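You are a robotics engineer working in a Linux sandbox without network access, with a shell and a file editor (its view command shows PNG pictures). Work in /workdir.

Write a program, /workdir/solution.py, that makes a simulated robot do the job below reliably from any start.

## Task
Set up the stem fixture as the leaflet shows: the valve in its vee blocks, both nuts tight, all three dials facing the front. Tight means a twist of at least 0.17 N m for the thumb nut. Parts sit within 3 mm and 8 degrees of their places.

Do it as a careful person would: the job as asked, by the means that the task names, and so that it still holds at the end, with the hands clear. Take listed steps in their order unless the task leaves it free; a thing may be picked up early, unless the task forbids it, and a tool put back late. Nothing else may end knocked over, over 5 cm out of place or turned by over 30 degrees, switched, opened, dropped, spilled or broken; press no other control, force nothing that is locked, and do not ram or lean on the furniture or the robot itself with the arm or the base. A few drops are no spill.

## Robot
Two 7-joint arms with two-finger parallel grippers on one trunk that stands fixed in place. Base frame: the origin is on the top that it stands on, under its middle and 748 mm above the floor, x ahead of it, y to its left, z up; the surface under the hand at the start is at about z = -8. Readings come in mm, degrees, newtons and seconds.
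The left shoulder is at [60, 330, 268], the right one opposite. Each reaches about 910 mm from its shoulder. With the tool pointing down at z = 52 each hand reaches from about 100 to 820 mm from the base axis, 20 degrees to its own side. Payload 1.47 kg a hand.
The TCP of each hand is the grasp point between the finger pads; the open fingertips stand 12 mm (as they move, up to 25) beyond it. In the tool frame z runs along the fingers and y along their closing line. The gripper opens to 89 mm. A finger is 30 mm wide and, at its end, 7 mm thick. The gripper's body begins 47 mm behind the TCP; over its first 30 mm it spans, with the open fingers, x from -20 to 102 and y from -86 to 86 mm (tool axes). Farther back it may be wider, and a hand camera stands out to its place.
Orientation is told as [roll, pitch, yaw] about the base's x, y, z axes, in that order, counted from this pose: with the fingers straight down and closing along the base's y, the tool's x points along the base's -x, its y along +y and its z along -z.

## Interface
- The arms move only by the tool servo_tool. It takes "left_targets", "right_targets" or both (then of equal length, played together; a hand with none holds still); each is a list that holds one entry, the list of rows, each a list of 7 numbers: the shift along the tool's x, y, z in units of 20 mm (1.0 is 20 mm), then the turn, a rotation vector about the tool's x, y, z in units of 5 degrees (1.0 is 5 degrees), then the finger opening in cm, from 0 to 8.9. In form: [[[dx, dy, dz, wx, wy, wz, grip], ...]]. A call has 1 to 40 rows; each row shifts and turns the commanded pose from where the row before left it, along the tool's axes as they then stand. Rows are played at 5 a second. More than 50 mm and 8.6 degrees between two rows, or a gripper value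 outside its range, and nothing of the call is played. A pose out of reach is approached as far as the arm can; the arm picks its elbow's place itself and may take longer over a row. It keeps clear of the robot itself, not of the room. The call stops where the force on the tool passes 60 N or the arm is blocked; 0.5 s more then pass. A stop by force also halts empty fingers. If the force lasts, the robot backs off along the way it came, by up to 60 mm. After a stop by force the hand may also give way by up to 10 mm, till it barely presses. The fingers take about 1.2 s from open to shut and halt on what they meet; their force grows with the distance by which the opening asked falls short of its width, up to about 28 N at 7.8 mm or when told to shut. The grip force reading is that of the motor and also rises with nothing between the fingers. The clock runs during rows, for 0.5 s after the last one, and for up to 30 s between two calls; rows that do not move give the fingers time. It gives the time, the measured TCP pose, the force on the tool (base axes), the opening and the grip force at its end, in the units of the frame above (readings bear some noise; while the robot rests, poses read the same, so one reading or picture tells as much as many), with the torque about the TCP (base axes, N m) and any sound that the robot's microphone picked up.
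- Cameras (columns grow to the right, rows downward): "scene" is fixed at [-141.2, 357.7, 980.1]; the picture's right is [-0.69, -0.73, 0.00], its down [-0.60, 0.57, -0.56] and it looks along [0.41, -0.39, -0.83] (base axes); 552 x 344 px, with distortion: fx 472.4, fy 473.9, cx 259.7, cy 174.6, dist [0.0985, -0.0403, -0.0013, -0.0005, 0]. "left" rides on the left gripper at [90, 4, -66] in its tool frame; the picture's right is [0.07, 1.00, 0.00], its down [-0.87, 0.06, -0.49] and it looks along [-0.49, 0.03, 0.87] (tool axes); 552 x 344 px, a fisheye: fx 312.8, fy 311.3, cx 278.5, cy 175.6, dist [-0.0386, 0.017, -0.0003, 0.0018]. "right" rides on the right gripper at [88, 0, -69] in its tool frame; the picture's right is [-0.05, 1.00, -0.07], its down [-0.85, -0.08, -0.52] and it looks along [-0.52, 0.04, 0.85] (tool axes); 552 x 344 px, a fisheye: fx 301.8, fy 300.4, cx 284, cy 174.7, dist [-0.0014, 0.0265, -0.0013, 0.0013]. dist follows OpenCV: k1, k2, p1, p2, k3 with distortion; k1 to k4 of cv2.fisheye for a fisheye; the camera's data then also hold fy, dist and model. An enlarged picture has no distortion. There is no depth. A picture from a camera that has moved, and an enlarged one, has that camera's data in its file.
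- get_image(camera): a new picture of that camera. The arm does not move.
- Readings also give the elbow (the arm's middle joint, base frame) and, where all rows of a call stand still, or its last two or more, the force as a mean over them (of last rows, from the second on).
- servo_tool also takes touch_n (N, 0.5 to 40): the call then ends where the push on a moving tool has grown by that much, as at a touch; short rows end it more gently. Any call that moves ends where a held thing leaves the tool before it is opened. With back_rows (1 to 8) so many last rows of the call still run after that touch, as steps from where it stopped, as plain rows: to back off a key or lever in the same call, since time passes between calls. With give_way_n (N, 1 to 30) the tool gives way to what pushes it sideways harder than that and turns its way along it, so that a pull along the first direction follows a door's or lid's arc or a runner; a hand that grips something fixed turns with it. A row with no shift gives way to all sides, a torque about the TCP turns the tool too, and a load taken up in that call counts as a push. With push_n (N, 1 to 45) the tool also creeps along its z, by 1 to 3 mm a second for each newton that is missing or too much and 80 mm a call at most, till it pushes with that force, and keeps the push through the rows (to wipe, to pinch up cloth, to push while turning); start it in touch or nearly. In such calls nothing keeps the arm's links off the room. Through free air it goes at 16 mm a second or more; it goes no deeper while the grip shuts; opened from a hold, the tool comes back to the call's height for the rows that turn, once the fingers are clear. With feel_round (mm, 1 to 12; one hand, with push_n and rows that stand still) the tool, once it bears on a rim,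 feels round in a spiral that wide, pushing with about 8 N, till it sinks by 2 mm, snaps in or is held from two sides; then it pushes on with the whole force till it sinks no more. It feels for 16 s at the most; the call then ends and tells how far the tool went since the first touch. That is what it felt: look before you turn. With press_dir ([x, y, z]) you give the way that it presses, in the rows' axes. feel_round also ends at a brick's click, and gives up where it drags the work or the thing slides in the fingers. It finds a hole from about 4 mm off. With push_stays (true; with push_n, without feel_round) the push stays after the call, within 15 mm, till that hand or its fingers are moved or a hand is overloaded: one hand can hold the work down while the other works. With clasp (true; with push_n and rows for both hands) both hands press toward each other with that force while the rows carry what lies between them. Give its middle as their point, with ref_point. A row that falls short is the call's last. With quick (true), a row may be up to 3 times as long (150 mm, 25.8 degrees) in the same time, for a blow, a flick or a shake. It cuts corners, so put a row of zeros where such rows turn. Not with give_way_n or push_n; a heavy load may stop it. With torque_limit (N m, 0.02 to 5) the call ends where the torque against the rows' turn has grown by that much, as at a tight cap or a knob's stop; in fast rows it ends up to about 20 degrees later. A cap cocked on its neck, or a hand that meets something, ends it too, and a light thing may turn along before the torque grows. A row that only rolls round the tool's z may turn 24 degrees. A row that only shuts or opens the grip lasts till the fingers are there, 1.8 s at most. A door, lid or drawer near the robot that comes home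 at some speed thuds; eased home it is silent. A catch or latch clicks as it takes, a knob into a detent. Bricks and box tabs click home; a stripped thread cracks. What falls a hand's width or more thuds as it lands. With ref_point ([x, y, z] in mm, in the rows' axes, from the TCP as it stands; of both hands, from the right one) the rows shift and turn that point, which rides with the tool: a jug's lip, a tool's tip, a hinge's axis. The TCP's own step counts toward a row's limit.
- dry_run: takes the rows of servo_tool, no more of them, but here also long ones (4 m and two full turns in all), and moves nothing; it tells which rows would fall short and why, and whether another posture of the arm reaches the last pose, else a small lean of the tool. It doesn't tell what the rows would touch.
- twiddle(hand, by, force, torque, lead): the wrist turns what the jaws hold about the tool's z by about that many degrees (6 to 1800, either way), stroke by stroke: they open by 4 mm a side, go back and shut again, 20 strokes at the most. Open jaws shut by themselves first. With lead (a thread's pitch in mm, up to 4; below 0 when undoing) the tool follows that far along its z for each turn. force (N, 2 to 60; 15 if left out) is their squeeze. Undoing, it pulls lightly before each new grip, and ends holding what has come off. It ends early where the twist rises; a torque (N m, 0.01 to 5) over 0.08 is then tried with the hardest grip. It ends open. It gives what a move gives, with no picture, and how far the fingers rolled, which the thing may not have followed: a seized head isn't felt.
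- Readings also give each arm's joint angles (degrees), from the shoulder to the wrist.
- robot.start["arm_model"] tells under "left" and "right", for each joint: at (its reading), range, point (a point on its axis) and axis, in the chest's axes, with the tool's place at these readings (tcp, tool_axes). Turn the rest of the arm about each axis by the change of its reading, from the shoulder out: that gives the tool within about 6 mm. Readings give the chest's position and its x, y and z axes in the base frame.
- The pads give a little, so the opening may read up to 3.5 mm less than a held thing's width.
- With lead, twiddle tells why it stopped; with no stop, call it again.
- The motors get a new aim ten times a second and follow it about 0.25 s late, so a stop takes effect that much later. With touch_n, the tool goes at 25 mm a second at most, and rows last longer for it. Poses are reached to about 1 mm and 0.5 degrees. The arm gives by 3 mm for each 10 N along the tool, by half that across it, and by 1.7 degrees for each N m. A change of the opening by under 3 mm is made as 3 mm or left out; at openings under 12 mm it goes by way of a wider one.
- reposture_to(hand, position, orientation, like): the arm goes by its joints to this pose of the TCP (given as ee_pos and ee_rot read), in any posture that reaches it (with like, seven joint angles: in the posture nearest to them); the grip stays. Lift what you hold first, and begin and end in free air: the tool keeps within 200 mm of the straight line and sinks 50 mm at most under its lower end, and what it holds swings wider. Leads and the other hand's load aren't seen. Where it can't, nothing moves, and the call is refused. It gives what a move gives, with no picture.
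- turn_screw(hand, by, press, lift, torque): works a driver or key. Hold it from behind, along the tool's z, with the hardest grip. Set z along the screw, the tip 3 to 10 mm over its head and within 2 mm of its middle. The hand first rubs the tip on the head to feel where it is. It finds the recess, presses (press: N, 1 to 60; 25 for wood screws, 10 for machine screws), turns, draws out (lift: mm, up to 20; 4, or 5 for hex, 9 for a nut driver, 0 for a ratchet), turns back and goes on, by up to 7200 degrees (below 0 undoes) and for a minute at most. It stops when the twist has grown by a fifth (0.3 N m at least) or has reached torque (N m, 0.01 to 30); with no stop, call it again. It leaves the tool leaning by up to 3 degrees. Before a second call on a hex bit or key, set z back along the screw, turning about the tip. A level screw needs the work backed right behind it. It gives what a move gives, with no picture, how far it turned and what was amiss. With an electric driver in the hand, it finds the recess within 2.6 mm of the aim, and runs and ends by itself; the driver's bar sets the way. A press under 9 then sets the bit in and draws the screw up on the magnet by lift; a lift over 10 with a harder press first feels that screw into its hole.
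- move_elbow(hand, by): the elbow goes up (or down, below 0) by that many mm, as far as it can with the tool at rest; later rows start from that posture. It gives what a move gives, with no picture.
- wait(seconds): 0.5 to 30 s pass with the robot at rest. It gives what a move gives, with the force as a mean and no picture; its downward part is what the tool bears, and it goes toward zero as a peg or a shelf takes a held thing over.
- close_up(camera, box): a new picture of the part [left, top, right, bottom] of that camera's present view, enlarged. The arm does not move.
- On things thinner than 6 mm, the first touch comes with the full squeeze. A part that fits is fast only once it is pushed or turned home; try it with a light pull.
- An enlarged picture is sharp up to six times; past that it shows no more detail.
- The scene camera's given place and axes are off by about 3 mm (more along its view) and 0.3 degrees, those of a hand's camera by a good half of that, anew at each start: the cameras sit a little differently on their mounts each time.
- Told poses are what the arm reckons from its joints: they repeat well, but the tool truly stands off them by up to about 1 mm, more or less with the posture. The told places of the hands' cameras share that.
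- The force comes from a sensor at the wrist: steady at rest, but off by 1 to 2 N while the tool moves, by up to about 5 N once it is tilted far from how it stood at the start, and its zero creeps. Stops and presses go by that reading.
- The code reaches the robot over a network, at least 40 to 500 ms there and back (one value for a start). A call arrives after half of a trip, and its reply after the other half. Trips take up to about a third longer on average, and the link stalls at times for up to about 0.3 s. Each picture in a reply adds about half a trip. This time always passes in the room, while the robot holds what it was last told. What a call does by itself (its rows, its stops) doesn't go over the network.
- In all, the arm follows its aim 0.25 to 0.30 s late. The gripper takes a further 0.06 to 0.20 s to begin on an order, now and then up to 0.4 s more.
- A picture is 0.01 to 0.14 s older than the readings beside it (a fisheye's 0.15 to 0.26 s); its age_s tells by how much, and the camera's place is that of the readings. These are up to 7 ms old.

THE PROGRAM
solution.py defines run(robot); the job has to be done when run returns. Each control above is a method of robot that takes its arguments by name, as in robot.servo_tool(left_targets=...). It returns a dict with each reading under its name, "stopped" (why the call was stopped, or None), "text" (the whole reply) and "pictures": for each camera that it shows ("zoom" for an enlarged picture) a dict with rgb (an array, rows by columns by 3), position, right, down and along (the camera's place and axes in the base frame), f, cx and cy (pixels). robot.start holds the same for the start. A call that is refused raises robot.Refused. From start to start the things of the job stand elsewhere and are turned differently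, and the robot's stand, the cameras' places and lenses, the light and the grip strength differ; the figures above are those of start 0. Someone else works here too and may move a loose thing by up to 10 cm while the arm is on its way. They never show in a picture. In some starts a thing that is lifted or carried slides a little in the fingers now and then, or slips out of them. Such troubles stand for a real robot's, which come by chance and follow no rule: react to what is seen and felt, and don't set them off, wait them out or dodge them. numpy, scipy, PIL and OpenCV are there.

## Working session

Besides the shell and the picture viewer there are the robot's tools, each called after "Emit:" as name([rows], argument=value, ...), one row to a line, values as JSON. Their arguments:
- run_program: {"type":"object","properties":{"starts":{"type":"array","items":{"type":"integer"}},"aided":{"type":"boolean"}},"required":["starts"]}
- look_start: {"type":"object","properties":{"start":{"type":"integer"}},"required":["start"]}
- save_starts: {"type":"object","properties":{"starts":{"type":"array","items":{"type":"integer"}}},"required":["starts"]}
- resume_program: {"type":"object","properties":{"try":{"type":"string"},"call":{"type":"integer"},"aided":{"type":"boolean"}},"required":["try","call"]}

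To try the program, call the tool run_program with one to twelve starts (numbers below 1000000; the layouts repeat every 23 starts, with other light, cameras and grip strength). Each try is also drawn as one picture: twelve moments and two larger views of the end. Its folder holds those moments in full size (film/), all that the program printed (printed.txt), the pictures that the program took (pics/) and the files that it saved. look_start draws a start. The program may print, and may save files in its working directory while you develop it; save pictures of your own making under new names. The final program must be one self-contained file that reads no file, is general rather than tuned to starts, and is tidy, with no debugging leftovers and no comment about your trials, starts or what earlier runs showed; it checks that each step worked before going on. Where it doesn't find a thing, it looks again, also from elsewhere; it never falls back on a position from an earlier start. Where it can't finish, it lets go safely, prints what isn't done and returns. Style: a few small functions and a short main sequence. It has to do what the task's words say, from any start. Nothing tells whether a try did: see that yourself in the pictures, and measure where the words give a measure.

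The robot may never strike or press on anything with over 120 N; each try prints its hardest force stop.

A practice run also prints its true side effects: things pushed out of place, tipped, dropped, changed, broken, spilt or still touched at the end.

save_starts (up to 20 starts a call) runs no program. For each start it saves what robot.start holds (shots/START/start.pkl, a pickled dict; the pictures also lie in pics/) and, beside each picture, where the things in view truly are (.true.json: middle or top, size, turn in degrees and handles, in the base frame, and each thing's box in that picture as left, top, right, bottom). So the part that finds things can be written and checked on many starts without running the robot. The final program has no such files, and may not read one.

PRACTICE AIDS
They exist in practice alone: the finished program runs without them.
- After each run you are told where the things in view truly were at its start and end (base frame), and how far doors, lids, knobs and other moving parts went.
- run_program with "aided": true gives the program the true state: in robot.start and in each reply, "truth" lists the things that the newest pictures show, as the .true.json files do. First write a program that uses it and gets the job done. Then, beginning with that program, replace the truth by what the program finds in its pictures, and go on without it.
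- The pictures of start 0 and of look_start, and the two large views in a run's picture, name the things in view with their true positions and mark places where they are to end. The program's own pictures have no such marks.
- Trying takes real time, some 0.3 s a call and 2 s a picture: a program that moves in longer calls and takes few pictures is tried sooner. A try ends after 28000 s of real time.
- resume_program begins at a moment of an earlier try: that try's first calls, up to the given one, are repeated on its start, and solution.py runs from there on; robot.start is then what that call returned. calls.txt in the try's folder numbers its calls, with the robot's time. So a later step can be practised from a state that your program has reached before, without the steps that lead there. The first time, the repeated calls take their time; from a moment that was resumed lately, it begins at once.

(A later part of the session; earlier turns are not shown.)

```bash
cd /workdir && cat src/h_plan.py src/i_carry.py src/j_job.py
```

```text
# ---------------------------------------------------------------- choosing a hand and a grip

PLAY = 9.  # how much wider than a part the fingers open


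@dataclass
class Plan:
    """A hand takes a part of that width at the tool pose pick and lets it go at place."""
    cost: float = np.inf
    part: Thing = None
    hand: Hand = None
    width: float = 0.
    pick: np.ndarray = None
    place: np.ndarray = None

    @property
    def goal(self):
        return self.place @ inv(self.pick) @ self.part.pose


@lru_cache
def grips(name, scale, central):
    """For each way to grip a part: its width, tool poses in the part's frame and their costs."""
    ways, corners = [], shape_of(name, scale).corners
    for x, z, heading, width, across, along, cost in GRIPS[name]:
        frame, tip = shift(x * scale, 0, z * scale) @ turn(heading * Z), fingertip(width * scale)
        pitches, offsets = ([0], [0]) if central else (np.arange(0, 360, 7.5), [-10, -5, 0, 5, 10])
        options = np.array(list(product(pitches, offsets, [-7, -3, 0, 2.5, 5, 8, 12])))
        tools = np.array([frame @ turn(pitch * Y) @ DOWN @ shift(off, 0, depth - tip) for pitch, off, depth in options])
        patch = apply(frame, box(np.linspace(-across, across, 7), [0], np.linspace(-along, along, 7)) * scale)
        inside = np.array([apply_each(inv(tools), point) for point in patch])
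        held = ramp(np.minimum(15.5 - abs(inside[..., 0]), tip - inside[..., 2]), 0, 4).mean(0)
        proud = corners[abs(apply(inv(frame), corners)[:, 1]) > width * scale / 2 + .5][::4]
        for corner in proud:
            spot = apply_each(inv(tools), corner)
            held[(abs(spot[:, 0]) < 17) & (spot[:, 2] < tip + 1.5)] = 0
        costs = cost + 2.5 * ramp(held, .7, .1) ** 2 + (options[:, 1] / 18) ** 2 + options[:, 2] / 200
        ways.append((width * scale, tools[held > .17], costs[held > .17]))
    return ways


def plan_move(bench, part, goals, goal_costs=0., central=False):
    """The cheapest way to take a part to one of the goals in one go."""
    relief, best = bench.relief(part), Plan()
    starts = part.pose @ symmetries(part.name)
    for lean, (width, tools, costs) in product((5, 68), grips(part.name, bench.scale, central)):
        picks, places = starts[:, None] @ tools, goals[:, None] @ tools
        steep = [poses[..., 2, 2] < -np.cos(np.radians(lean)) for poses in (picks, places)]
        usable = steep[0].any(0) & steep[1].any(0) & (costs + .5 + (lean > 5) < best.cost)
        if not usable.any():
            continue
        pick_costs, place_costs = (handling_costs(bench, relief, poses, chosen & usable, width)
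                                   for poses, chosen in zip((picks, places), steep))
        place_costs += np.reshape(goal_costs, (-1, 1))
        totals = costs + pick_costs.min(1) + place_costs.min(1) + [[.15 * hand.parked] for hand in bench.hands]
        h, k = np.unravel_index(totals.argmin(), totals.shape)
        if totals[h, k] < best.cost:
            best = Plan(totals[h, k], part, bench.hands[h], width,
                        picks[pick_costs[h, :, k].argmin(), k], places[place_costs[h, :, k].argmin(), k])
    return best


def handling_costs(bench, relief, poses, chosen, width):
    """For each hand and each of the chosen tool poses: the cost of opening or shutting the fingers there."""
    costs = np.full((2, *chosen.shape), np.inf)
    costs[:, chosen] = [hand.strain(poses[chosen]) for hand in bench.hands]
    chosen = np.isfinite(costs).any(0)
    jaws = fingers(round(width), round(width + PLAY)).skin
    costs[:, chosen] += relief.crowding(poses[chosen], jaws)
    for hand, own in zip(bench.hands, costs):
        chosen = np.isfinite(own)
        own[chosen] += np.where(relief.headroom(poses[chosen], hand.body.skin[::3])[2] > 4, 0, np.inf)
    return costs


def free_spot(bench, part):
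    """A clear spot of the table that both hands reach well, away from where a part lies."""
    spots = box(range(160, 620, 20), range(-500, 501, 20), [bench.floor])
    spots = spots[in_work_area(bench, spots, -50)]
    relief, poses = bench.relief(part), np.array([shift(*spot) for spot in spots])
    costs = sum(ramp(abs(norm((spots - hand.shoulder)[:, :2], axis=1) - 430), 50, 500) for hand in bench.hands)
    for radius, weight in ((10, 9), (30, 9), (50, 3), (70, .6), (100, .2)):
        costs += weight * (relief.headroom(poses, ring(radius, 1))[2] < 0)
    return spots[(costs + (norm(spots - part.middle, axis=1) < 60)).argmin()]


def plan_aside(bench, part):
    """The cheapest way to lay a part on a clear spot, if possible in a handier way."""
    spot, rests = free_spot(bench, part), RESTS[part.name]
    rolls = spins(12) if part.name in ROUND else symmetries(part.name)
    goals, costs = zip(*[(laid(part.shape, spin @ rest @ roll, spot), 3. * rank) for rank, rest in enumerate(rests)
                         for spin in spins(12) for roll in (rolls[::6] if part.name in ROUND else rolls)])
    return plan_move(bench, part, np.array(goals), costs)


# ---------------------------------------------------------------- taking and carrying

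def above(pose, relief, skin, clearance, least):
    """The pose raised by at least `least`, and so far that the skin clears everything."""
    return shift(0, 0, max(least, clearance - relief.headroom(np.array([pose]), skin)[1, 0])) @ pose


def withdrawn(pose, height):
    """A tool pose raised in such a way that open fingers slide off what is between them."""
    way = Z - pose[:3, 1] * pose[2, 1]
    return shift(*way / way[2] * height) @ pose


def among(bench, view, subject):
    """The view with everything near its subject as what may hide that."""
    view.screens = [thing for thing in bench.things if thing is not subject and thing.name != 'wall'
                    and norm(thing.middle - subject.middle) < thing.shape.radius + subject.shape.radius + 50]
    return view


def portrait(bench, hand, part):
    return among(bench, bench.picture(hand, part.middle, part.shape.radius + 25), part)


def confirm(bench, part, views):
    """Brings a part's pose up to date, or forgets the part if it is gone."""
    score, pose = track(part.shape, part.pose, views, freedom(part.name, part.pose), 10)
    if score < .35:
        bench.forget(part)
        raise Mishap(f'the {part.name} is not where it was')
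    part.pose = pose


def examine(bench, part):
    """A close look from above at a part that does not stand on a face; gives the pictures."""
    if freedom(part.name, part.pose) != FREE:
        return []
    views = [portrait(bench, bench.aim(part.middle, 220), part)]
    confirm(bench, part, views)
    return views


def hover_over(bench, plan):
    hand, relief = plan.hand, bench.relief()
    bench.make_room(hand)
    if not bench.travel(hand, above(plan.pick, relief, hand.skin(plan.width, WIDE_OPEN), 20, 50), relief):
        raise Mishap(f'the {plan.part.name} is out of reach')


def last_look(bench, plan, views):
    """Corrects a plan by where the part now lies, and makes sure that the arm can carry it out."""
    hand, part, before = plan.hand, plan.part, plan.part.pose
    confirm(bench, part, [*views, portrait(bench, hand, part)])
    if distance(before, part.pose) > 8:
        raise Mishap(f'the {part.name} has moved')
    if part.name in ROUND:
        part.pose = moved_to(swing(before[:3, 2], part.pose[:3, 2]) @ before, part.pose[:3, 3])
    plan.pick = part.pose @ inv(before) @ plan.pick
    load = apply(inv(plan.pick) @ part.pose, part.shape.corners)
    way = hand.route(plan.pick, hand.roll, plan.place, bench.relief(part), load)
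    if not way or not hand.reaches([plan.pick, *way, plan.place]):
        hand.snags.append(plan.place if hand.reaches([plan.pick]) else plan.pick)
        raise Mishap(f'the {part.name} cannot be carried that way')


def grasp(plan):
    """Lowers the fingers round a part and shuts them."""
    hand, pick = plan.hand, plan.pick
    hand.grip(plan.width + PLAY)
    hand.follow([withdrawn(pick, hand.pose[2, 3] - pick[2, 3] - 5)])
    if hand.move(pick, 4, touch_n=4) or distance(hand.pose, pick) < 1.5:
        hand.grip(0)
        if -3.5 < hand.width - plan.width < 2.5:
            return
    hand.snags.append(pick)
    let_go(plan)
    raise Mishap(f'the fingers did not get hold of the {plan.part.name}')


def let_go(plan):
    plan.hand.grip(plan.width + PLAY)
    plan.hand.move(withdrawn(plan.hand.aim, 55), 12)
    plan.hand.grip(WIDE_OPEN)


def in_hand(bench, plan, view, held):
    """How the part now sits in the fingers, as its pose in the tool's frame."""
    hand, part, found = plan.hand, plan.part, []
    part.pose = hand.pose @ held
    among(bench, view, part)
    for pitch, x, z in product((0, -14, 14), (0, -4, 4), (0, 5)):
        if best_of(found)[0] < SURE:
            slid = shift(x, 0, z + 12) @ turn(pitch * Y) @ shift(0, 0, -12)
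            score, pose = refine(part.shape, hand.pose @ slid @ held, [view], (3, .6, 3, 1, 6, 1), hand.pose)
            found.append((score - .012 * min(distance(pose, part.pose), 5), pose))
    score, part.pose = best_of(found)
    if score < DOUBTFUL:
        raise Mishap(f'the {part.name} sits askew in the fingers')
    return inv(hand.pose) @ part.pose


def drift_of(bench, base, view):
    """The small move that takes a fixed thing from where it is thought to be to where the view shows it."""
    step = adjust(base.shape, lambda x, _: base.pose @ nudge(x), (1, 1, .3, .01, .01, .4), [among(bench, view, base)],
                  (7, 5, 3, 2))
    return base.pose @ nudge(step) @ inv(base.pose)


def lower(hand, place, feel):
    """Lowers what the hand holds till it bears, feeling round if it catches; tells whether it got home."""
    hand.move(moved_to(place, np.r_[place[:2, 3], hand.aim[2, 3]]), 8)
    hand.move(shift(0, 0, -4) @ place, 2.5, touch_n=3.5)
    if feel and hand.pose[2, 3] > place[2, 3] + 1.5:
        hand.play([hand.aim] * 3, push_n=10, feel_round=3, press_dir=(-hand.pose[2, :3]).tolist())
    return hand.pose[2, 3] < place[2, 3] + 3


def deliver(bench, plan, goal, held, base):
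    """Carries a held part over its goal, looks at both, and lowers it."""
    hand, part, relief = plan.hand, plan.part, bench.relief(plan.part)
    load = apply(held, part.shape.skin)
    hover = above(goal @ inv(held), relief, np.vstack([load, hand.skin(plan.width, plan.width)]), 16, 20)
    hand.follow(between(hand.aim, shift(0, 0, 20) @ hand.aim, 8))
    if not bench.travel(hand, hover, relief, [load]):
        raise Mishap('the place is out of reach')
    for _ in range(3):
        middle = apply(hand.pose @ held, part.shape.middle)
        view = bench.picture(hand, (2 * middle + goal[:3, 3]) / 3, max(70, part.shape.radius + 20))
        if not holds(plan):
            raise Mishap(f'the {part.name} has slipped out')
        held = in_hand(bench, plan, view, held)
        place = (drift_of(bench, base, view) if base else SAME) @ goal @ inv(held)
        if lower(hand, place, base) or not base:
            return
        hand.rise(hover[2, 3] - hand.pose[2, 3], 10)
    raise Mishap(f'the {part.name} does not go home')


def holds(plan):
    return plan.hand.width > plan.width / 2


def carry(bench, plan, views, base=None):
    """Takes a part to the plan's goal and keeps hold of it there; else puts it back or notes its loss."""
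    hand, part, goal = plan.hand, plan.part, plan.goal
    hover_over(bench, plan)
    last_look(bench, plan, views)
    grasp(plan)
    held = inv(hand.pose) @ part.pose
    try:
        deliver(bench, plan, goal, held, base)
        part.pose = goal
    except Mishap:
        hand.grip(0)
        if hand.width > 2:
            put_back(bench, plan, held)
        part.pose = hand.pose @ held
        bench.forget(part)
        raise


def put_back(bench, plan, held):
    """Sets a held part down where it was taken or, failing that, on what is under it."""
    hand = plan.hand
    hand.snags.append(plan.place)
    with suppress(Mishap):
        bench.travel(hand, shift(0, 0, 40) @ plan.pick, bench.relief(plan.part), [apply(held, plan.part.shape.skin)])
    hand.rise(plan.pick[2, 3] - hand.pose[2, 3] - 2, 3, touch_n=3)
    let_go(plan)


# ---------------------------------------------------------------- the job

# The leaflet's steps: a part, and where its middle belongs along the plate and over the table.
STEPS = ([('vee block', x, PLATE_TOP + 15.8) for x in VEE_PINS] + [('end stop', x, PLATE_TOP + 18.65) for x in STOP_PINS]
         + [('valve', np.mean(STOP_PINS), PLATE_TOP + 27.4)] + [('pillar', x, PLATE_TOP + 24.85) for x in STUDS]
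         + [('bridge', 0, BRIDGE_TOP - 5.7)] + [('nut', x, BRIDGE_TOP + 7.15) for x in STUDS]
         + [('bush', x, BRIDGE_TOP - 1.7) for x in GAUGE_HOLES] + [('dial', x, BRIDGE_TOP + 30) for x in GAUGE_HOLES])
ATTEMPTS = 10


def lay_aside(bench, part):
    """Lays a part, or else a neighbour that hems it in, on a clear spot."""
    for other in sorted(bench.loose(), key=lambda thing: norm(thing.middle - part.middle))[:3]:
        if norm(other.middle - part.middle) < other.shape.radius + 70 and plan_aside(bench, other).hand:
            views = examine(bench, other)
            plan = plan_aside(bench, other)
            if plan.hand:
                carry(bench, plan, views)
                let_go(plan)
                return confirm(bench, other, [portrait(bench, plan.hand, other)])
    bench.forget(part)
    raise Mishap(f'the {part.name} cannot be gripped')


def lies_on_plate(bench, part):
    corners = apply(inv(bench.plate.pose) @ part.pose, part.shape.corners)
    return (abs(corners[:, :2]) < bench.plate.shape.corners.max(0)[:2] - 3).all(1).any()


def check_seat(bench, hand, part):
    """Makes sure, if need be from a second side, that a part that was let go sits at its place."""
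    views, goal = [portrait(bench, hand, part)], part.pose
    while True:
        score, pose = best_of(refine(part.shape, shift(0, 0, height) @ goal, views, (2, 2, 2, 4, 4, 8))
                              for height in range(0, 1 if len(views) == 1 else 80, 4))
        if score > DOUBTFUL and distance(pose, goal) < 2.8 and angle(pose[:3, 2], goal[:3, 2]) < 6:
            part.pose, part.fixed = goal @ turn(rotation_vector(inv(goal) @ pose) * Z * (part.name == 'dial')), True
            return
        if len(views) > 1:
            part.pose, part.fixed = pose, False
            if score < LIKELY:
                bench.forget(part)
            raise Mishap(f'the {part.name} does not sit at its place')
        views.append(portrait(bench, bench.aim(part.middle, 230, unit(Z - .8 * bench.plate.pose[:3, 1])), part))


def screw_down(bench, plan, seat):
    pass


def face_front(bench, dial, seat):
    """Turns a dial in its bush till it faces the front."""
    for _ in range(5):
        if angle(dial.pose[:3, 0], seat[:3, 0]) < 3.5:
            return
        plan = plan_move(bench, dial, np.array([seat]), central=True)
        if plan.hand:
            with suppress(Mishap):
                hover_over(bench, plan)
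                grasp(plan)
                plan.hand.move(plan.place)
                let_go(plan)
                dial.pose = seat
            check_seat(bench, plan.hand, dial)
    raise Mishap('the dial does not turn to the front')


def fit_once(bench, name, seat):
    """One move toward having a part of that name at its seat; tells whether it is there."""
    search(bench, [name], bench.last_loss)
    for part in bench.loose():
        if lies_on_plate(bench, part):
            return lay_aside(bench, part)
    if not bench.loose(name):
        raise Mishap(f'no {name} is to be found')
    start = shift(0, 0, (STUD_TOP - BRIDGE_TOP - 1) * bench.scale * (name == 'nut')) @ seat
    goals = start @ (spins(24) if name == 'dial' else symmetries(name))
    costs = (name == 'dial') * 2 * np.sqrt(angle(goals[:, :3, 0], seat[:3, 0]) / 180)
    part = min(bench.loose(name), key=lambda p: plan_move(bench, p, goals, costs, name == 'nut').cost)
    views = examine(bench, part)
    plan = plan_move(bench, part, goals, costs, name == 'nut')
    if plan.cost > 10:
        return lay_aside(bench, part)
    carry(bench, plan, views, bench.named('bridge')[0] if name in ('bush', 'dial') else bench.plate)
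    if name == 'nut':
        screw_down(bench, plan, seat)
    let_go(plan)
    check_seat(bench, plan.hand, part)
    if name == 'dial':
        face_front(bench, part, seat)
    return True


def fit(bench, name, x, z):
    """Brings a part of that name to its place, trying anew after a mishap."""
    seat = bench.plate.pose @ shift(x * bench.scale, 0, z * bench.scale) @ turn(-90 * Y * (name == 'valve'))
    trouble = Mishap(f'the {name} cannot be brought to its place')
    for _ in range(ATTEMPTS):
        try:
            if fit_once(bench, name, seat):
                return
        except Mishap as mishap:
            trouble = mishap
    raise trouble


def survey(bench):
    views = find_plate(bench)
    find_leaflet(bench, views)
    measure_plate(bench)
    find_tray(bench, views)
    search(bench, COUNTS, bench.plate.middle)
    touch_plate(bench)


def run(robot):
    bench, to_do = Bench(robot), list(STEPS)
    try:
        survey(bench)
        while to_do:
            fit(bench, *to_do[0])
            to_do.pop(0)
    except Mishap as mishap:
        print(f'Not done: {", ".join(name for name, _, _ in to_do)} ({mishap}).')
    for hand in bench.hands:
        with suppress(Mishap):
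            bench.park(hand)
```

```bash
cd /workdir && cat build.py dev/debug.py dev/x_trace.py dev/x_nut.py dev/ed.py ms.sh lg.sh; echo ------; cat rt.py; echo -----; cat dev/util.py; echo ----; cat tv.py
```

```text
import glob,sys
src=''.join(open(f).read() for f in sorted(glob.glob('/workdir/src/*.py'))).rstrip()+'\n'
if len(sys.argv)>1:
    src+=open('/workdir/dev/debug.py').read().replace('#EXTRA',''.join(open(f).read() for f in sys.argv[1:] if f!='-'))
open('/workdir/solution.py','w').write(src); compile(src,'solution.py','exec'); print(src.count('\n'),'lines')


# ================= DEBUG HARNESS (not part of the final program)
import pickle as _pk, time as _time, traceback as _tb, os as _os, resource as _rs
np.set_printoptions(precision=1, suppress=True, linewidth=220)
_LOG = open('log.txt', 'w'); _VIEWS = open('views.pkl', 'wb'); _S = dict(n=0, call=0, t=0, truth={}, bench=None, last=None)
def log(*a): print(f"[{_S['call']} t{_S['t']:.0f} c{_time.process_time():.0f}]", *a, file=_LOG, flush=True)
def P(T):
    if T is None: return None
    return '(%.1f %.1f %.1f|x%.0f z%.0f/%.0f)' % (*T[:3, 3], bearing(T[:3, 0]), angle(T[:3, 2], Z), bearing(T[:3, 2]))
class _Spy:
    def __init__(s, r): s._r = r; s.start = r.start; s.Refused = r.Refused
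    def __getattr__(s, k):
        f = getattr(s._r, k)
        def g(**kw):
            _S['call'] += 1
            try: r = f(**kw)
            except s.Refused as e:
                log('  REFUSED', k, e); raise
            _S['t'] = r.get('t', _S['t']); _S['last'] = r
            if k in ('servo_tool', 'twiddle', 'reposture_to', 'move_elbow'):
                side = kw.get('hand') or ('left' if 'left_targets' in kw else 'right')
                o = {a: np.round(b, 2).tolist() for a, b in kw.items() if 'targets' not in a and a != 'hand'}
                n = len(kw[side + '_targets'][0]) if k == 'servo_tool' else k
                extra = [l for l in r['text'].split('\n') if l.strip() and not l.startswith(('t:', 'left_', 'right_', 'chest', 'truth', 'left joints', 'right joints'))]
                log('  .', side[0], n, o or '', np.array(r[side + '_ee_pos']), np.round(r[side + '_ee_rot']).astype(int), 'F', np.array(r[side + '_wrist_force']),
                    'w', r[side + '_grip_width'], 'J', np.round(r[side + '_joint angles']).astype(int), ' '.join(extra)[:420])
            if k == 'dry_run' and 'every row is in reach' not in r['text']: log('  dry', r['text'][:330].replace('\n', ' '))
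            return r
        return g
_pic = Hand.picture
def _picture(self, point, radius):
    v = _pic(self, point, radius); b = _S['bench']; v.n = _S['n']
    _pk.dump(dict(n=v.n, call=_S['call'], side=self.side, pose=v.pose, focal=v.focal, centre=v.centre, colour=self.table_colour, mask=cv2.imencode('.png', np.uint8(v.image[..., 3]))[1],
                  tool=self.pose, width=self.width, mount=self.mount, mount_error=self.mount_error, point=point, radius=radius, truth=_S['last'].get('truth'), floor=b.floor, scale=b.scale,
                  caller='/'.join(f.name for f in _tb.extract_stack()[-5:-1]), things=[(t.name, t.pose, t.fixed) for t in b.things]), _VIEWS); _VIEWS.flush()
    log('  pic', v.n, self.side, np.array(point), round(radius), 'f', round(v.focal)); _S['n'] += 1
    return v
Hand.picture = _picture
_init = Bench.__init__
def _binit(self, robot): _S['bench'] = self; _init(self, robot)
Bench.__init__ = _binit
_minit = Mishap.__init__
def _mi(self, *a): log('MISHAP', *a); _minit(self, *a)
Mishap.__init__ = _mi
def _show(x):
    if isinstance(x, np.ndarray): return P(x) if x.shape == (4, 4) else str(x) if x.size < 9 else f'<{x.shape}>'
    if isinstance(x, Thing): return x.name + P(x.pose)
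    if isinstance(x, Hand): return x.side
    if isinstance(x, View): return f"v{getattr(x, 'n', '')}"
    if isinstance(x, (Bench, Shape, Relief)): return ''
    if isinstance(x, (list, tuple)): return '[' + ' '.join(_show(y) for y in x[:6]) + ']'
    if isinstance(x, (float, np.floating)): return '%.2f' % x
    if hasattr(x, '__dataclass_fields__'): return _show(list(vars(x).values()))
    return str(x)[:60]
def trace(*names):
    def wrap(f):
        def g(*a, **k):
            t = _time.process_time(); r = f(*a, **k)
            log(f.__name__, _show(a), '->', _show(r), 'cpu %.1f' % (_time.process_time() - t)); return r
        return g
    for n in names:
        if n in globals(): globals()[n] = wrap(globals()[n])
#EXTRA
_fit, _survey = fit, survey
def fit(bench, name, x, z):
    k = [s[:2] for s in _STEPS].index((name, x))
    _pk.dump(dict(k=k, start=_S['start'], floor=bench.floor, scale=bench.scale, things=[(t.name, t.pose, t.fixed, t.shape.radius / shape_of(t.name, 1.).radius) for t in bench.things[1:]],
                  hands=[{a: getattr(h, a) for a in ('mount', 'mount_error', 'table_colour', 'parked', 'snags', 'opening')} for h in bench.hands]), open(f"ck{_S['call']}.pkl", 'wb'))
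    log('STEP', k, name, x); _fit(bench, name, x, z)
_STEPS = list(STEPS)
def survey(bench):
    ck = _S.get('ck')
    if not ck: return _survey(bench)
    bench.floor, bench.scale = ck['floor'], ck['scale']
    bench.things += [Thing(n, shape_of(n, round(s, 3)), T, f) for n, T, f, s in ck['things']]
    for h, d in zip(bench.hands, ck['hands']): vars(h).update(d)
_run = run
def run(robot):
    t = _time.time(); robot = _Spy(robot)
    if robot.start['t'] > 5:
        ck = _S['ck'] = _pk.load(open(open('/workdir/resume.txt').read().strip(), 'rb')); del STEPS[:ck['k']]
        robot.start = {**robot.start, **ck['start']}
    _S['start'] = {k: robot.start[k] for k in ('arm_model', 'chest position')}
    _S['start']['pictures'] = {k: dict(v, rgb=np.zeros((344, 552, 0))) for k, v in robot.start['pictures'].items()}
    try: _run(robot)
    except Exception:
        log(_tb.format_exc()); print(_tb.format_exc()[-700:])
trace('plan_move','confirm','track','in_hand','lower','touch_plate','measure_plate','note_small','leaflet_ends','free_spot','check_seat')
_fs=find_small
def find_small(name, shape, point, view, handy):
    r=_fs(name, shape, point, view, handy)
    if r[0]>.3: log('    small',name,handy,_show(r))
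    return r
_df=drift_of
def drift_of(bench, base, view):
    r=_df(bench, base, view); log('drift',(r@base.pose-base.pose)[:3,3],'%.2f'%rotation_vector(r)[2]); return r
_rf=refine
def refine(*a,**k):
    r=_rf(*a,**k); c=[f.name for f in _tb.extract_stack()[-4:-1]]
    if 'in_hand' in c or 'check_seat' in c: log('    refine','in_hand' if 'in_hand' in c else 'seat','%.2f'%r[0],'shift',(r[1]-a[1])[:3,3],'turn',rotation_vector(r[1]@inv(a[1])))
    return r
_pl=Hand.play
def _play(self, poses, **o):
    r=_pl(self, poses, **o)
    if r and not o and len(poses)>1: log('    err',(self.pose-poses[-1])[:3,3])
    return r
Hand.play=_play
def screw_down(bench, plan, seat):
    h=plan.hand; part=plan.part; held=inv(plan.place)@part.pose
    h.rise(-20,2,touch_n=3); h.settle(); log('NUT bottom above bridge',(h.pose@held)[2,3]-seat[2,3])
    for k in range(9):
        h.read(h.robot.twiddle(hand=h.side,by=360 if k<2 else 1080,lead=1.25,torque=.25)); h.opening=h.width
        v=among(bench,bench.picture(h,part.middle,35),part)
        sc,part.pose=best_of(refine(part.shape,shift(0,0,d)@seat,[v],(.5,.5,3,1,1,1)) for d in range(0,20,2))
        log('NUT',k,sc,(part.pose-seat)[:3,3],'tool',(h.pose@held-seat)[:3,3], [k for k in h.reply if not k.startswith(('left','right'))] if k==0 else '', h.reply['stopped'], h.reply[h.side+'_moment'])
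        if part.pose[2,3]-seat[2,3]<1 and 'twist' in h.reply['text']: break
    part.pose=seat
import sys
def rep(f,a,b,n=1):
    p='/workdir/'+f; s=open(p).read()
    assert s.count(a)>=1,(f,a[:60],'missing'); assert n==0 or s.count(a)==n,(f,a[:60],s.count(a))
    open(p,'w').write(s.replace(a,b))
def repdef(f,name,new):
    """replace a top-level def or method by name"""
    import re
    p='/workdir/'+f; L=open(p).read().split('\n')
    i=[k for k,l in enumerate(L) if re.match(r'\s*(def|class) '+name+r'\b',l)]; assert len(i)==1,(f,name,i); i=i[0]
    ind=len(L[i])-len(L[i].lstrip()); j=i+1
    while j<len(L) and (not L[j].strip() or len(L[j])-len(L[j].lstrip())>ind): j+=1
    if new:
        while not L[j-1].strip(): j-=1
    open(p,'w').write('\n'.join(L[:i]+(new.strip('\n').split('\n') if new else [])+L[j:]))
#!/bin/bash
# ms.sh run starts... : steps and mishaps
r=$1; shift
for s in "$@"; do echo -n "$s: "; grep -E "STEP|MISHAP|heard|Error" runs/$(printf %03d $r)_start$s/log.txt | grep -v "cannot be brought to its" | sed -E 's/^\[([0-9]+) t[0-9]+ c[0-9]+\] STEP ([0-9]+).*/S\2@\1/; s/^\[([0-9]+) t[0-9]+ c[0-9]+\] MISHAP (the )?(.{0,48}).*/[\1 \3]/; s/^\[([0-9]+) t.*heard: ([a-z, ]{0,20}).*/<\1 \2>/' | tr '\n' ' '; echo; done
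#!/bin/bash
# lg.sh run start from to [width]  : log lines between call numbers
awk -v a=$3 -v b=$4 '{n=substr($1,2)+0; if(n>=a&&n<=b) print}' runs/$(printf %03d $1)_start$2/log.txt | sed -E 's/(left|right) joints allow[^]]*\]//; s/the force on the tool changed by as much as was asked[^.]*\.?/TOUCH/; s/ +/ /g; s/\[ /[/g; s/ cpu 0\.[0-9]//; s/stopped in row ([0-9]+) \((left|right) hand\):/@\1/; s/ t[0-9]+ c[0-9]+\]/]/' | if [ -z "$J" ]; then sed -E 's/ J \[[^]]*\]//'; else cat; fi | cut -c1-${5:-260}
------
# rt.py names run:start,start ... : recognition scores on the search's close views against truth
exec(open('/workdir/dev/util.py').read())
import multiprocessing as mp
if os.path.exists('/tmp/patch.py'): exec(open('/tmp/patch.py').read())
names=sys.argv[1].split(',') if sys.argv[1]!='all' else ('vee block','bush','nut','end stop','pillar','dial')
def one(a):
    tag,m=a; b=bench_of(m); v=load(m); v.screens=b.named('robot','leaflet'); v=v.without(b.things,1); out=[]
    tr=[t for t in m['truth'] or [] if not any(x.name==NAMES[t['name']] and norm(x.middle-t['centre'])<10 for x in b.things)]
    for name in names:
        for handy in (True,False):
            sh=shape_of(name,b.scale); s,T=find_small(name,sh,level_at(b,m['point']),v,handy)
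            ok=[t for t in tr if NAMES[t['name']]==name and norm((np.array(t['centre'])-m['point'])[:2])<22+12*(name=='dial') and (name=='dial' or (t['tilt']<5 or name=='pillar' and t['tilt']>175)==handy)]
            hit=T is not None and any(NAMES[t['name']]==name and norm((apply(T,sh.middle)-t['centre'])*[1,1,.3])<7 for t in tr)
            if ok and (handy or name!='dial'): out.append((name,'T',s if hit else -s,tag))
            elif not (hit and name=='dial'):
                on=[NAMES[t['name']] for t in tr if T is not None and norm((apply(T,sh.middle)-t['centre'])[:2])<25]
                out.append((name,'F',s,tag+('h' if handy else 'u')+(on[0][:2].upper() if on else '')))
    return out
jobs=[]
for a in sys.argv[2:]:
    r,ss=a.split(':')
    for st in ss.split(','):
        seen=[]
        for m in metas(rundir(r,st)):
            if m['radius']==72 and 'inspect' in m['caller'] and sum(norm(m['point']-p)<25 for p in seen)<3: seen.append(m['point']); jobs.append((f"{r}:{st}:{m['n']}",m))
cv2.setNumThreads(1)
res=sum(mp.Pool(2).map(one,jobs),[])
print(len(jobs),'views')
for name in names:
    T=sorted((s,t) for n,k,s,t in res if n==name and k=='T'); F=sorted(((s,t) for n,k,s,t in res if n==name and k=='F'),reverse=True)
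    print(name,'n',len(T),'median %.2f'%np.median([s for s,_ in T] or [0]),'low',' '.join('%.2f@%s'%x for x in T[:6]),'| false',' '.join('%.2f@%s'%x for x in F[:6]))
-----
import glob,pickle,sys,numpy as np
np.set_printoptions(precision=2,suppress=True,linewidth=200)
sys.path.insert(0,'/workdir')
from mont import mont
for _f in sorted(glob.glob('/workdir/src/*.py')): exec(compile(open(_f).read(),_f,'exec'))
def raw_view(s,e=None):
    T=np.eye(4);T[:3]=np.c_[s['right'],s['down'],s['along'],s['position']]
    T[:3,:3]=Rotation.from_matrix(T[:3,:3]).as_matrix()
    if e is not None: T=T@nudge(e)
    return View(np.dstack([s['rgb']/140,np.ones(s['rgb'].shape[:2])]).astype(np.float32),T,s['f'],(s['cx'],s['cy']),side=s.get('cam'))
def overlay(view,items=(),k=1,gain=(140,140,140),text=None):
    im=np.clip(view.image[...,:3]*gain,0,255).astype(np.uint8); im=cv2.resize(im,None,fx=k,fy=k,interpolation=cv2.INTER_CUBIC)
    for sh,T in items:
        _,px,n,l=drawing(sh,T,view); t=n[:,::-1]*[1,-1]*l[:,None]*.22
        for a,b in zip(px-t,px+t): cv2.line(im,tuple(np.int32(((a+.5)*k-.5)*16)),tuple(np.int32(((b+.5)*k-.5)*16)),(255,0,255),1,cv2.LINE_AA,4)
    if text: cv2.putText(im,text,(3,12),0,.42,(255,255,0),1,cv2.LINE_AA)
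    return im
import os,time
def rundir(r,st): return f'/workdir/runs/{int(r):03d}_start{st}'
def metas(d):
    out=[];f=open(d+'/views.pkl','rb')
    while True:
        try: out.append(pickle.load(f))
        except EOFError: break
    fs=sorted(glob.glob(d+'/pics/*_zoom.png'),key=lambda s:int(os.path.basename(s).split('_')[0]))
    for m,fn in zip(out,fs): m['file']=fn
    return out
BODY=robot_body([(60,330,268),(60,-330,268)])
def load(m):
    rgb=cv2.imread(m['file'])[...,::-1]; mask=cv2.imdecode(m['mask'],0)
    v=View(np.dstack([rgb/m['colour'],mask]).astype(np.float32),m['pose'],m['focal'],m['centre'],[BODY],m['side']); v.n=m['n']; v.m=m
    return v
def P(T):
    if T is None: return None
    return '(%.1f %.1f %.1f|x%.0f z%.0f/%.0f)' % (*T[:3, 3], bearing(T[:3, 0]), angle(T[:3, 2], Z), bearing(T[:3, 2]))
NAMES={'vee block':'vee block','end stop':'end stop','spacer pillar':'pillar','gauge bridge':'bridge','setting valve':'valve','gauge bush':'bush','dial gauge':'dial','thumb nut':'nut'}
def truth_of(ms):
    out={}
    for m in ms:
        for t in m['truth'] or []: out[(t['name'],tuple(t['centre']))]=dict(t,name=NAMES[t['name']])
    return list(out.values())
def things_of(m):
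    return [BODY]+[Thing(n,shape_of(n,1.06 if n=='leaflet' else 1. if n=='wall' else m['scale']),T,f) for n,T,f in m['things'] if n!='robot']
def compare(things,tr,lim=3):
    o=[];used=set()
    for t in tr:
        c=np.array(t['centre']);cand=[x for x in things if x.name==t['name']]
        ctr=lambda x: x.middle
        x=min(cand,key=lambda x:norm(ctr(x)-c),default=None)
        if x is None or norm(ctr(x)-c)>25: o.append(f"MISS {t['name']}{c}t{t['tilt']:.0f}"); continue
        used.add(x); d=ctr(x)-c; dt=angle(x.pose[:3,2],Z)-t['tilt']
        if norm(d)>lim or (abs(dt)>6 and x.name!='valve'): o.append(f"{x.name}{c} d{d.round(1)} t{t['tilt']:.0f}{dt:+.0f}")
    return o+[f"EXTRA {x.name}{P(x.pose)}" for x in things if x.name in COUNTS and x not in used]
class FakeRobot:
    Refused=KeyError
    def __init__(s): s.start=pickle.load(open('/workdir/shots/0/start.pkl','rb'))
def bench_of(m):
    b=Bench(FakeRobot()); b.things=things_of(m); b.floor,b.scale=m['floor'],m['scale']; return b
def at_call(ms,c): return [m for m in ms if m['call']<=c][-1]
----
# tv.py run cols size  start:n,n,n ... : views cropped round the true place of the part nearest the aim, with the true pose drawn on a twin
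exec(open('/workdir/dev/util.py').read())
ims=[]; size=int(sys.argv[3])
for a in sys.argv[4:]:
    st,ns=a.split(':'); ms=metas(rundir(sys.argv[1],st))
    for n in ns.split(','):
        m=ms[int(n)] if n[0]!='c' else [m for m in ms if m['call']<=int(n[1:])][-1]; v=load(m)
        th=min([t for t in things_of(m) if t.name in COUNTS],key=lambda t:norm(t.middle-m['point']))
        c,r,items=m['point'],m['radius'],[(th.shape,th.pose)]
        if m['truth']:
            tr=min(m['truth'],key=lambda t:norm(np.array(t['centre'])-m['point'])); sh=shape_of(NAMES[tr['name']],m['scale']); c=np.array(tr['centre']); r=sh.radius*1.3+4
            if tr['tilt']<4: items=[(sh,shift(*c)@turn(tr['yaw']*Z)@shift(*-sh.middle))]
        ims.append(overlay(v.crop(c,r,size),items if not os.environ.get('NO') else [],gain=(110,143,115),text=f"{st}:{m['n']}"))
mont('pics/v.png',ims,int(sys.argv[2]),1)
```

```bash
cd /workdir && time OMP_NUM_THREADS=1 python3 rt.py all 9:12,13 10:0,2 11:0,1,2 2>&1 | tail -60
```

```text
287 views
vee block n 17 median 0.74 low 0.62@10:2:59 0.71@10:0:18 0.72@11:0:18 0.72@11:1:20 0.73@10:2:17 0.74@11:2:19 | false 0.80@9:12:17hVE 0.75@11:1:70uVE 0.71@10:2:63uVE 0.66@10:2:68uVE 0.54@11:2:19uVE 0.54@10:2:17uVE
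bush n 21 median 0.69 low 0.49@11:1:17 0.56@9:13:59 0.61@11:1:15 0.61@10:2:25 0.62@10:2:16 0.62@11:2:16 | false 0.54@9:12:11uBU 0.47@9:12:28uBU 0.47@9:12:12uBU 0.45@10:0:17uBU 0.44@9:13:11uBU 0.41@11:0:16uBU
nut n 18 median 0.61 low 0.38@10:2:30 0.40@11:2:34 0.47@11:1:60 0.49@11:1:37 0.51@11:1:38 0.53@11:1:36 | false 0.62@11:2:33uNU 0.62@10:2:29uNU 0.58@11:2:65uEN 0.52@9:13:18uNU 0.50@10:2:55uNU 0.49@11:2:36uNU
end stop n 23 median 0.60 low 0.35@11:2:82 0.44@11:1:26 0.48@10:2:22 0.49@11:2:22 0.52@11:2:45 0.52@9:13:24 | false 0.62@10:0:63uPI 0.58@10:0:20uPI 0.57@9:12:14uPI 0.55@10:0:69uPI 0.55@10:0:73uPI 0.54@11:1:21uPI
pillar n 16 median 0.68 low 0.56@11:1:18 0.58@9:13:17 0.58@10:0:63 0.62@11:1:21 0.62@11:2:32 0.63@10:2:28 | false 0.34@11:0:20uPI 0.34@10:0:19uPI 0.32@11:2:15uPI 0.31@10:2:15uPI 0.30@11:2:35hEN 0.30@11:0:19uPI
dial n 17 median 0.54 low -0.49@9:12:13 -0.10@9:13:73 -0.10@9:13:78 -0.08@9:12:23 0.37@11:0:33 0.43@10:0:32 | false 0.54@10:2:18hDI 0.49@9:13:15hDI 0.45@9:13:15uDI 0.34@10:0:19uPI 0.30@11:2:15uPI 0.30@10:0:19hPI
real	3m28.125s
user	6m51.517s
sys	0m0.621s
```

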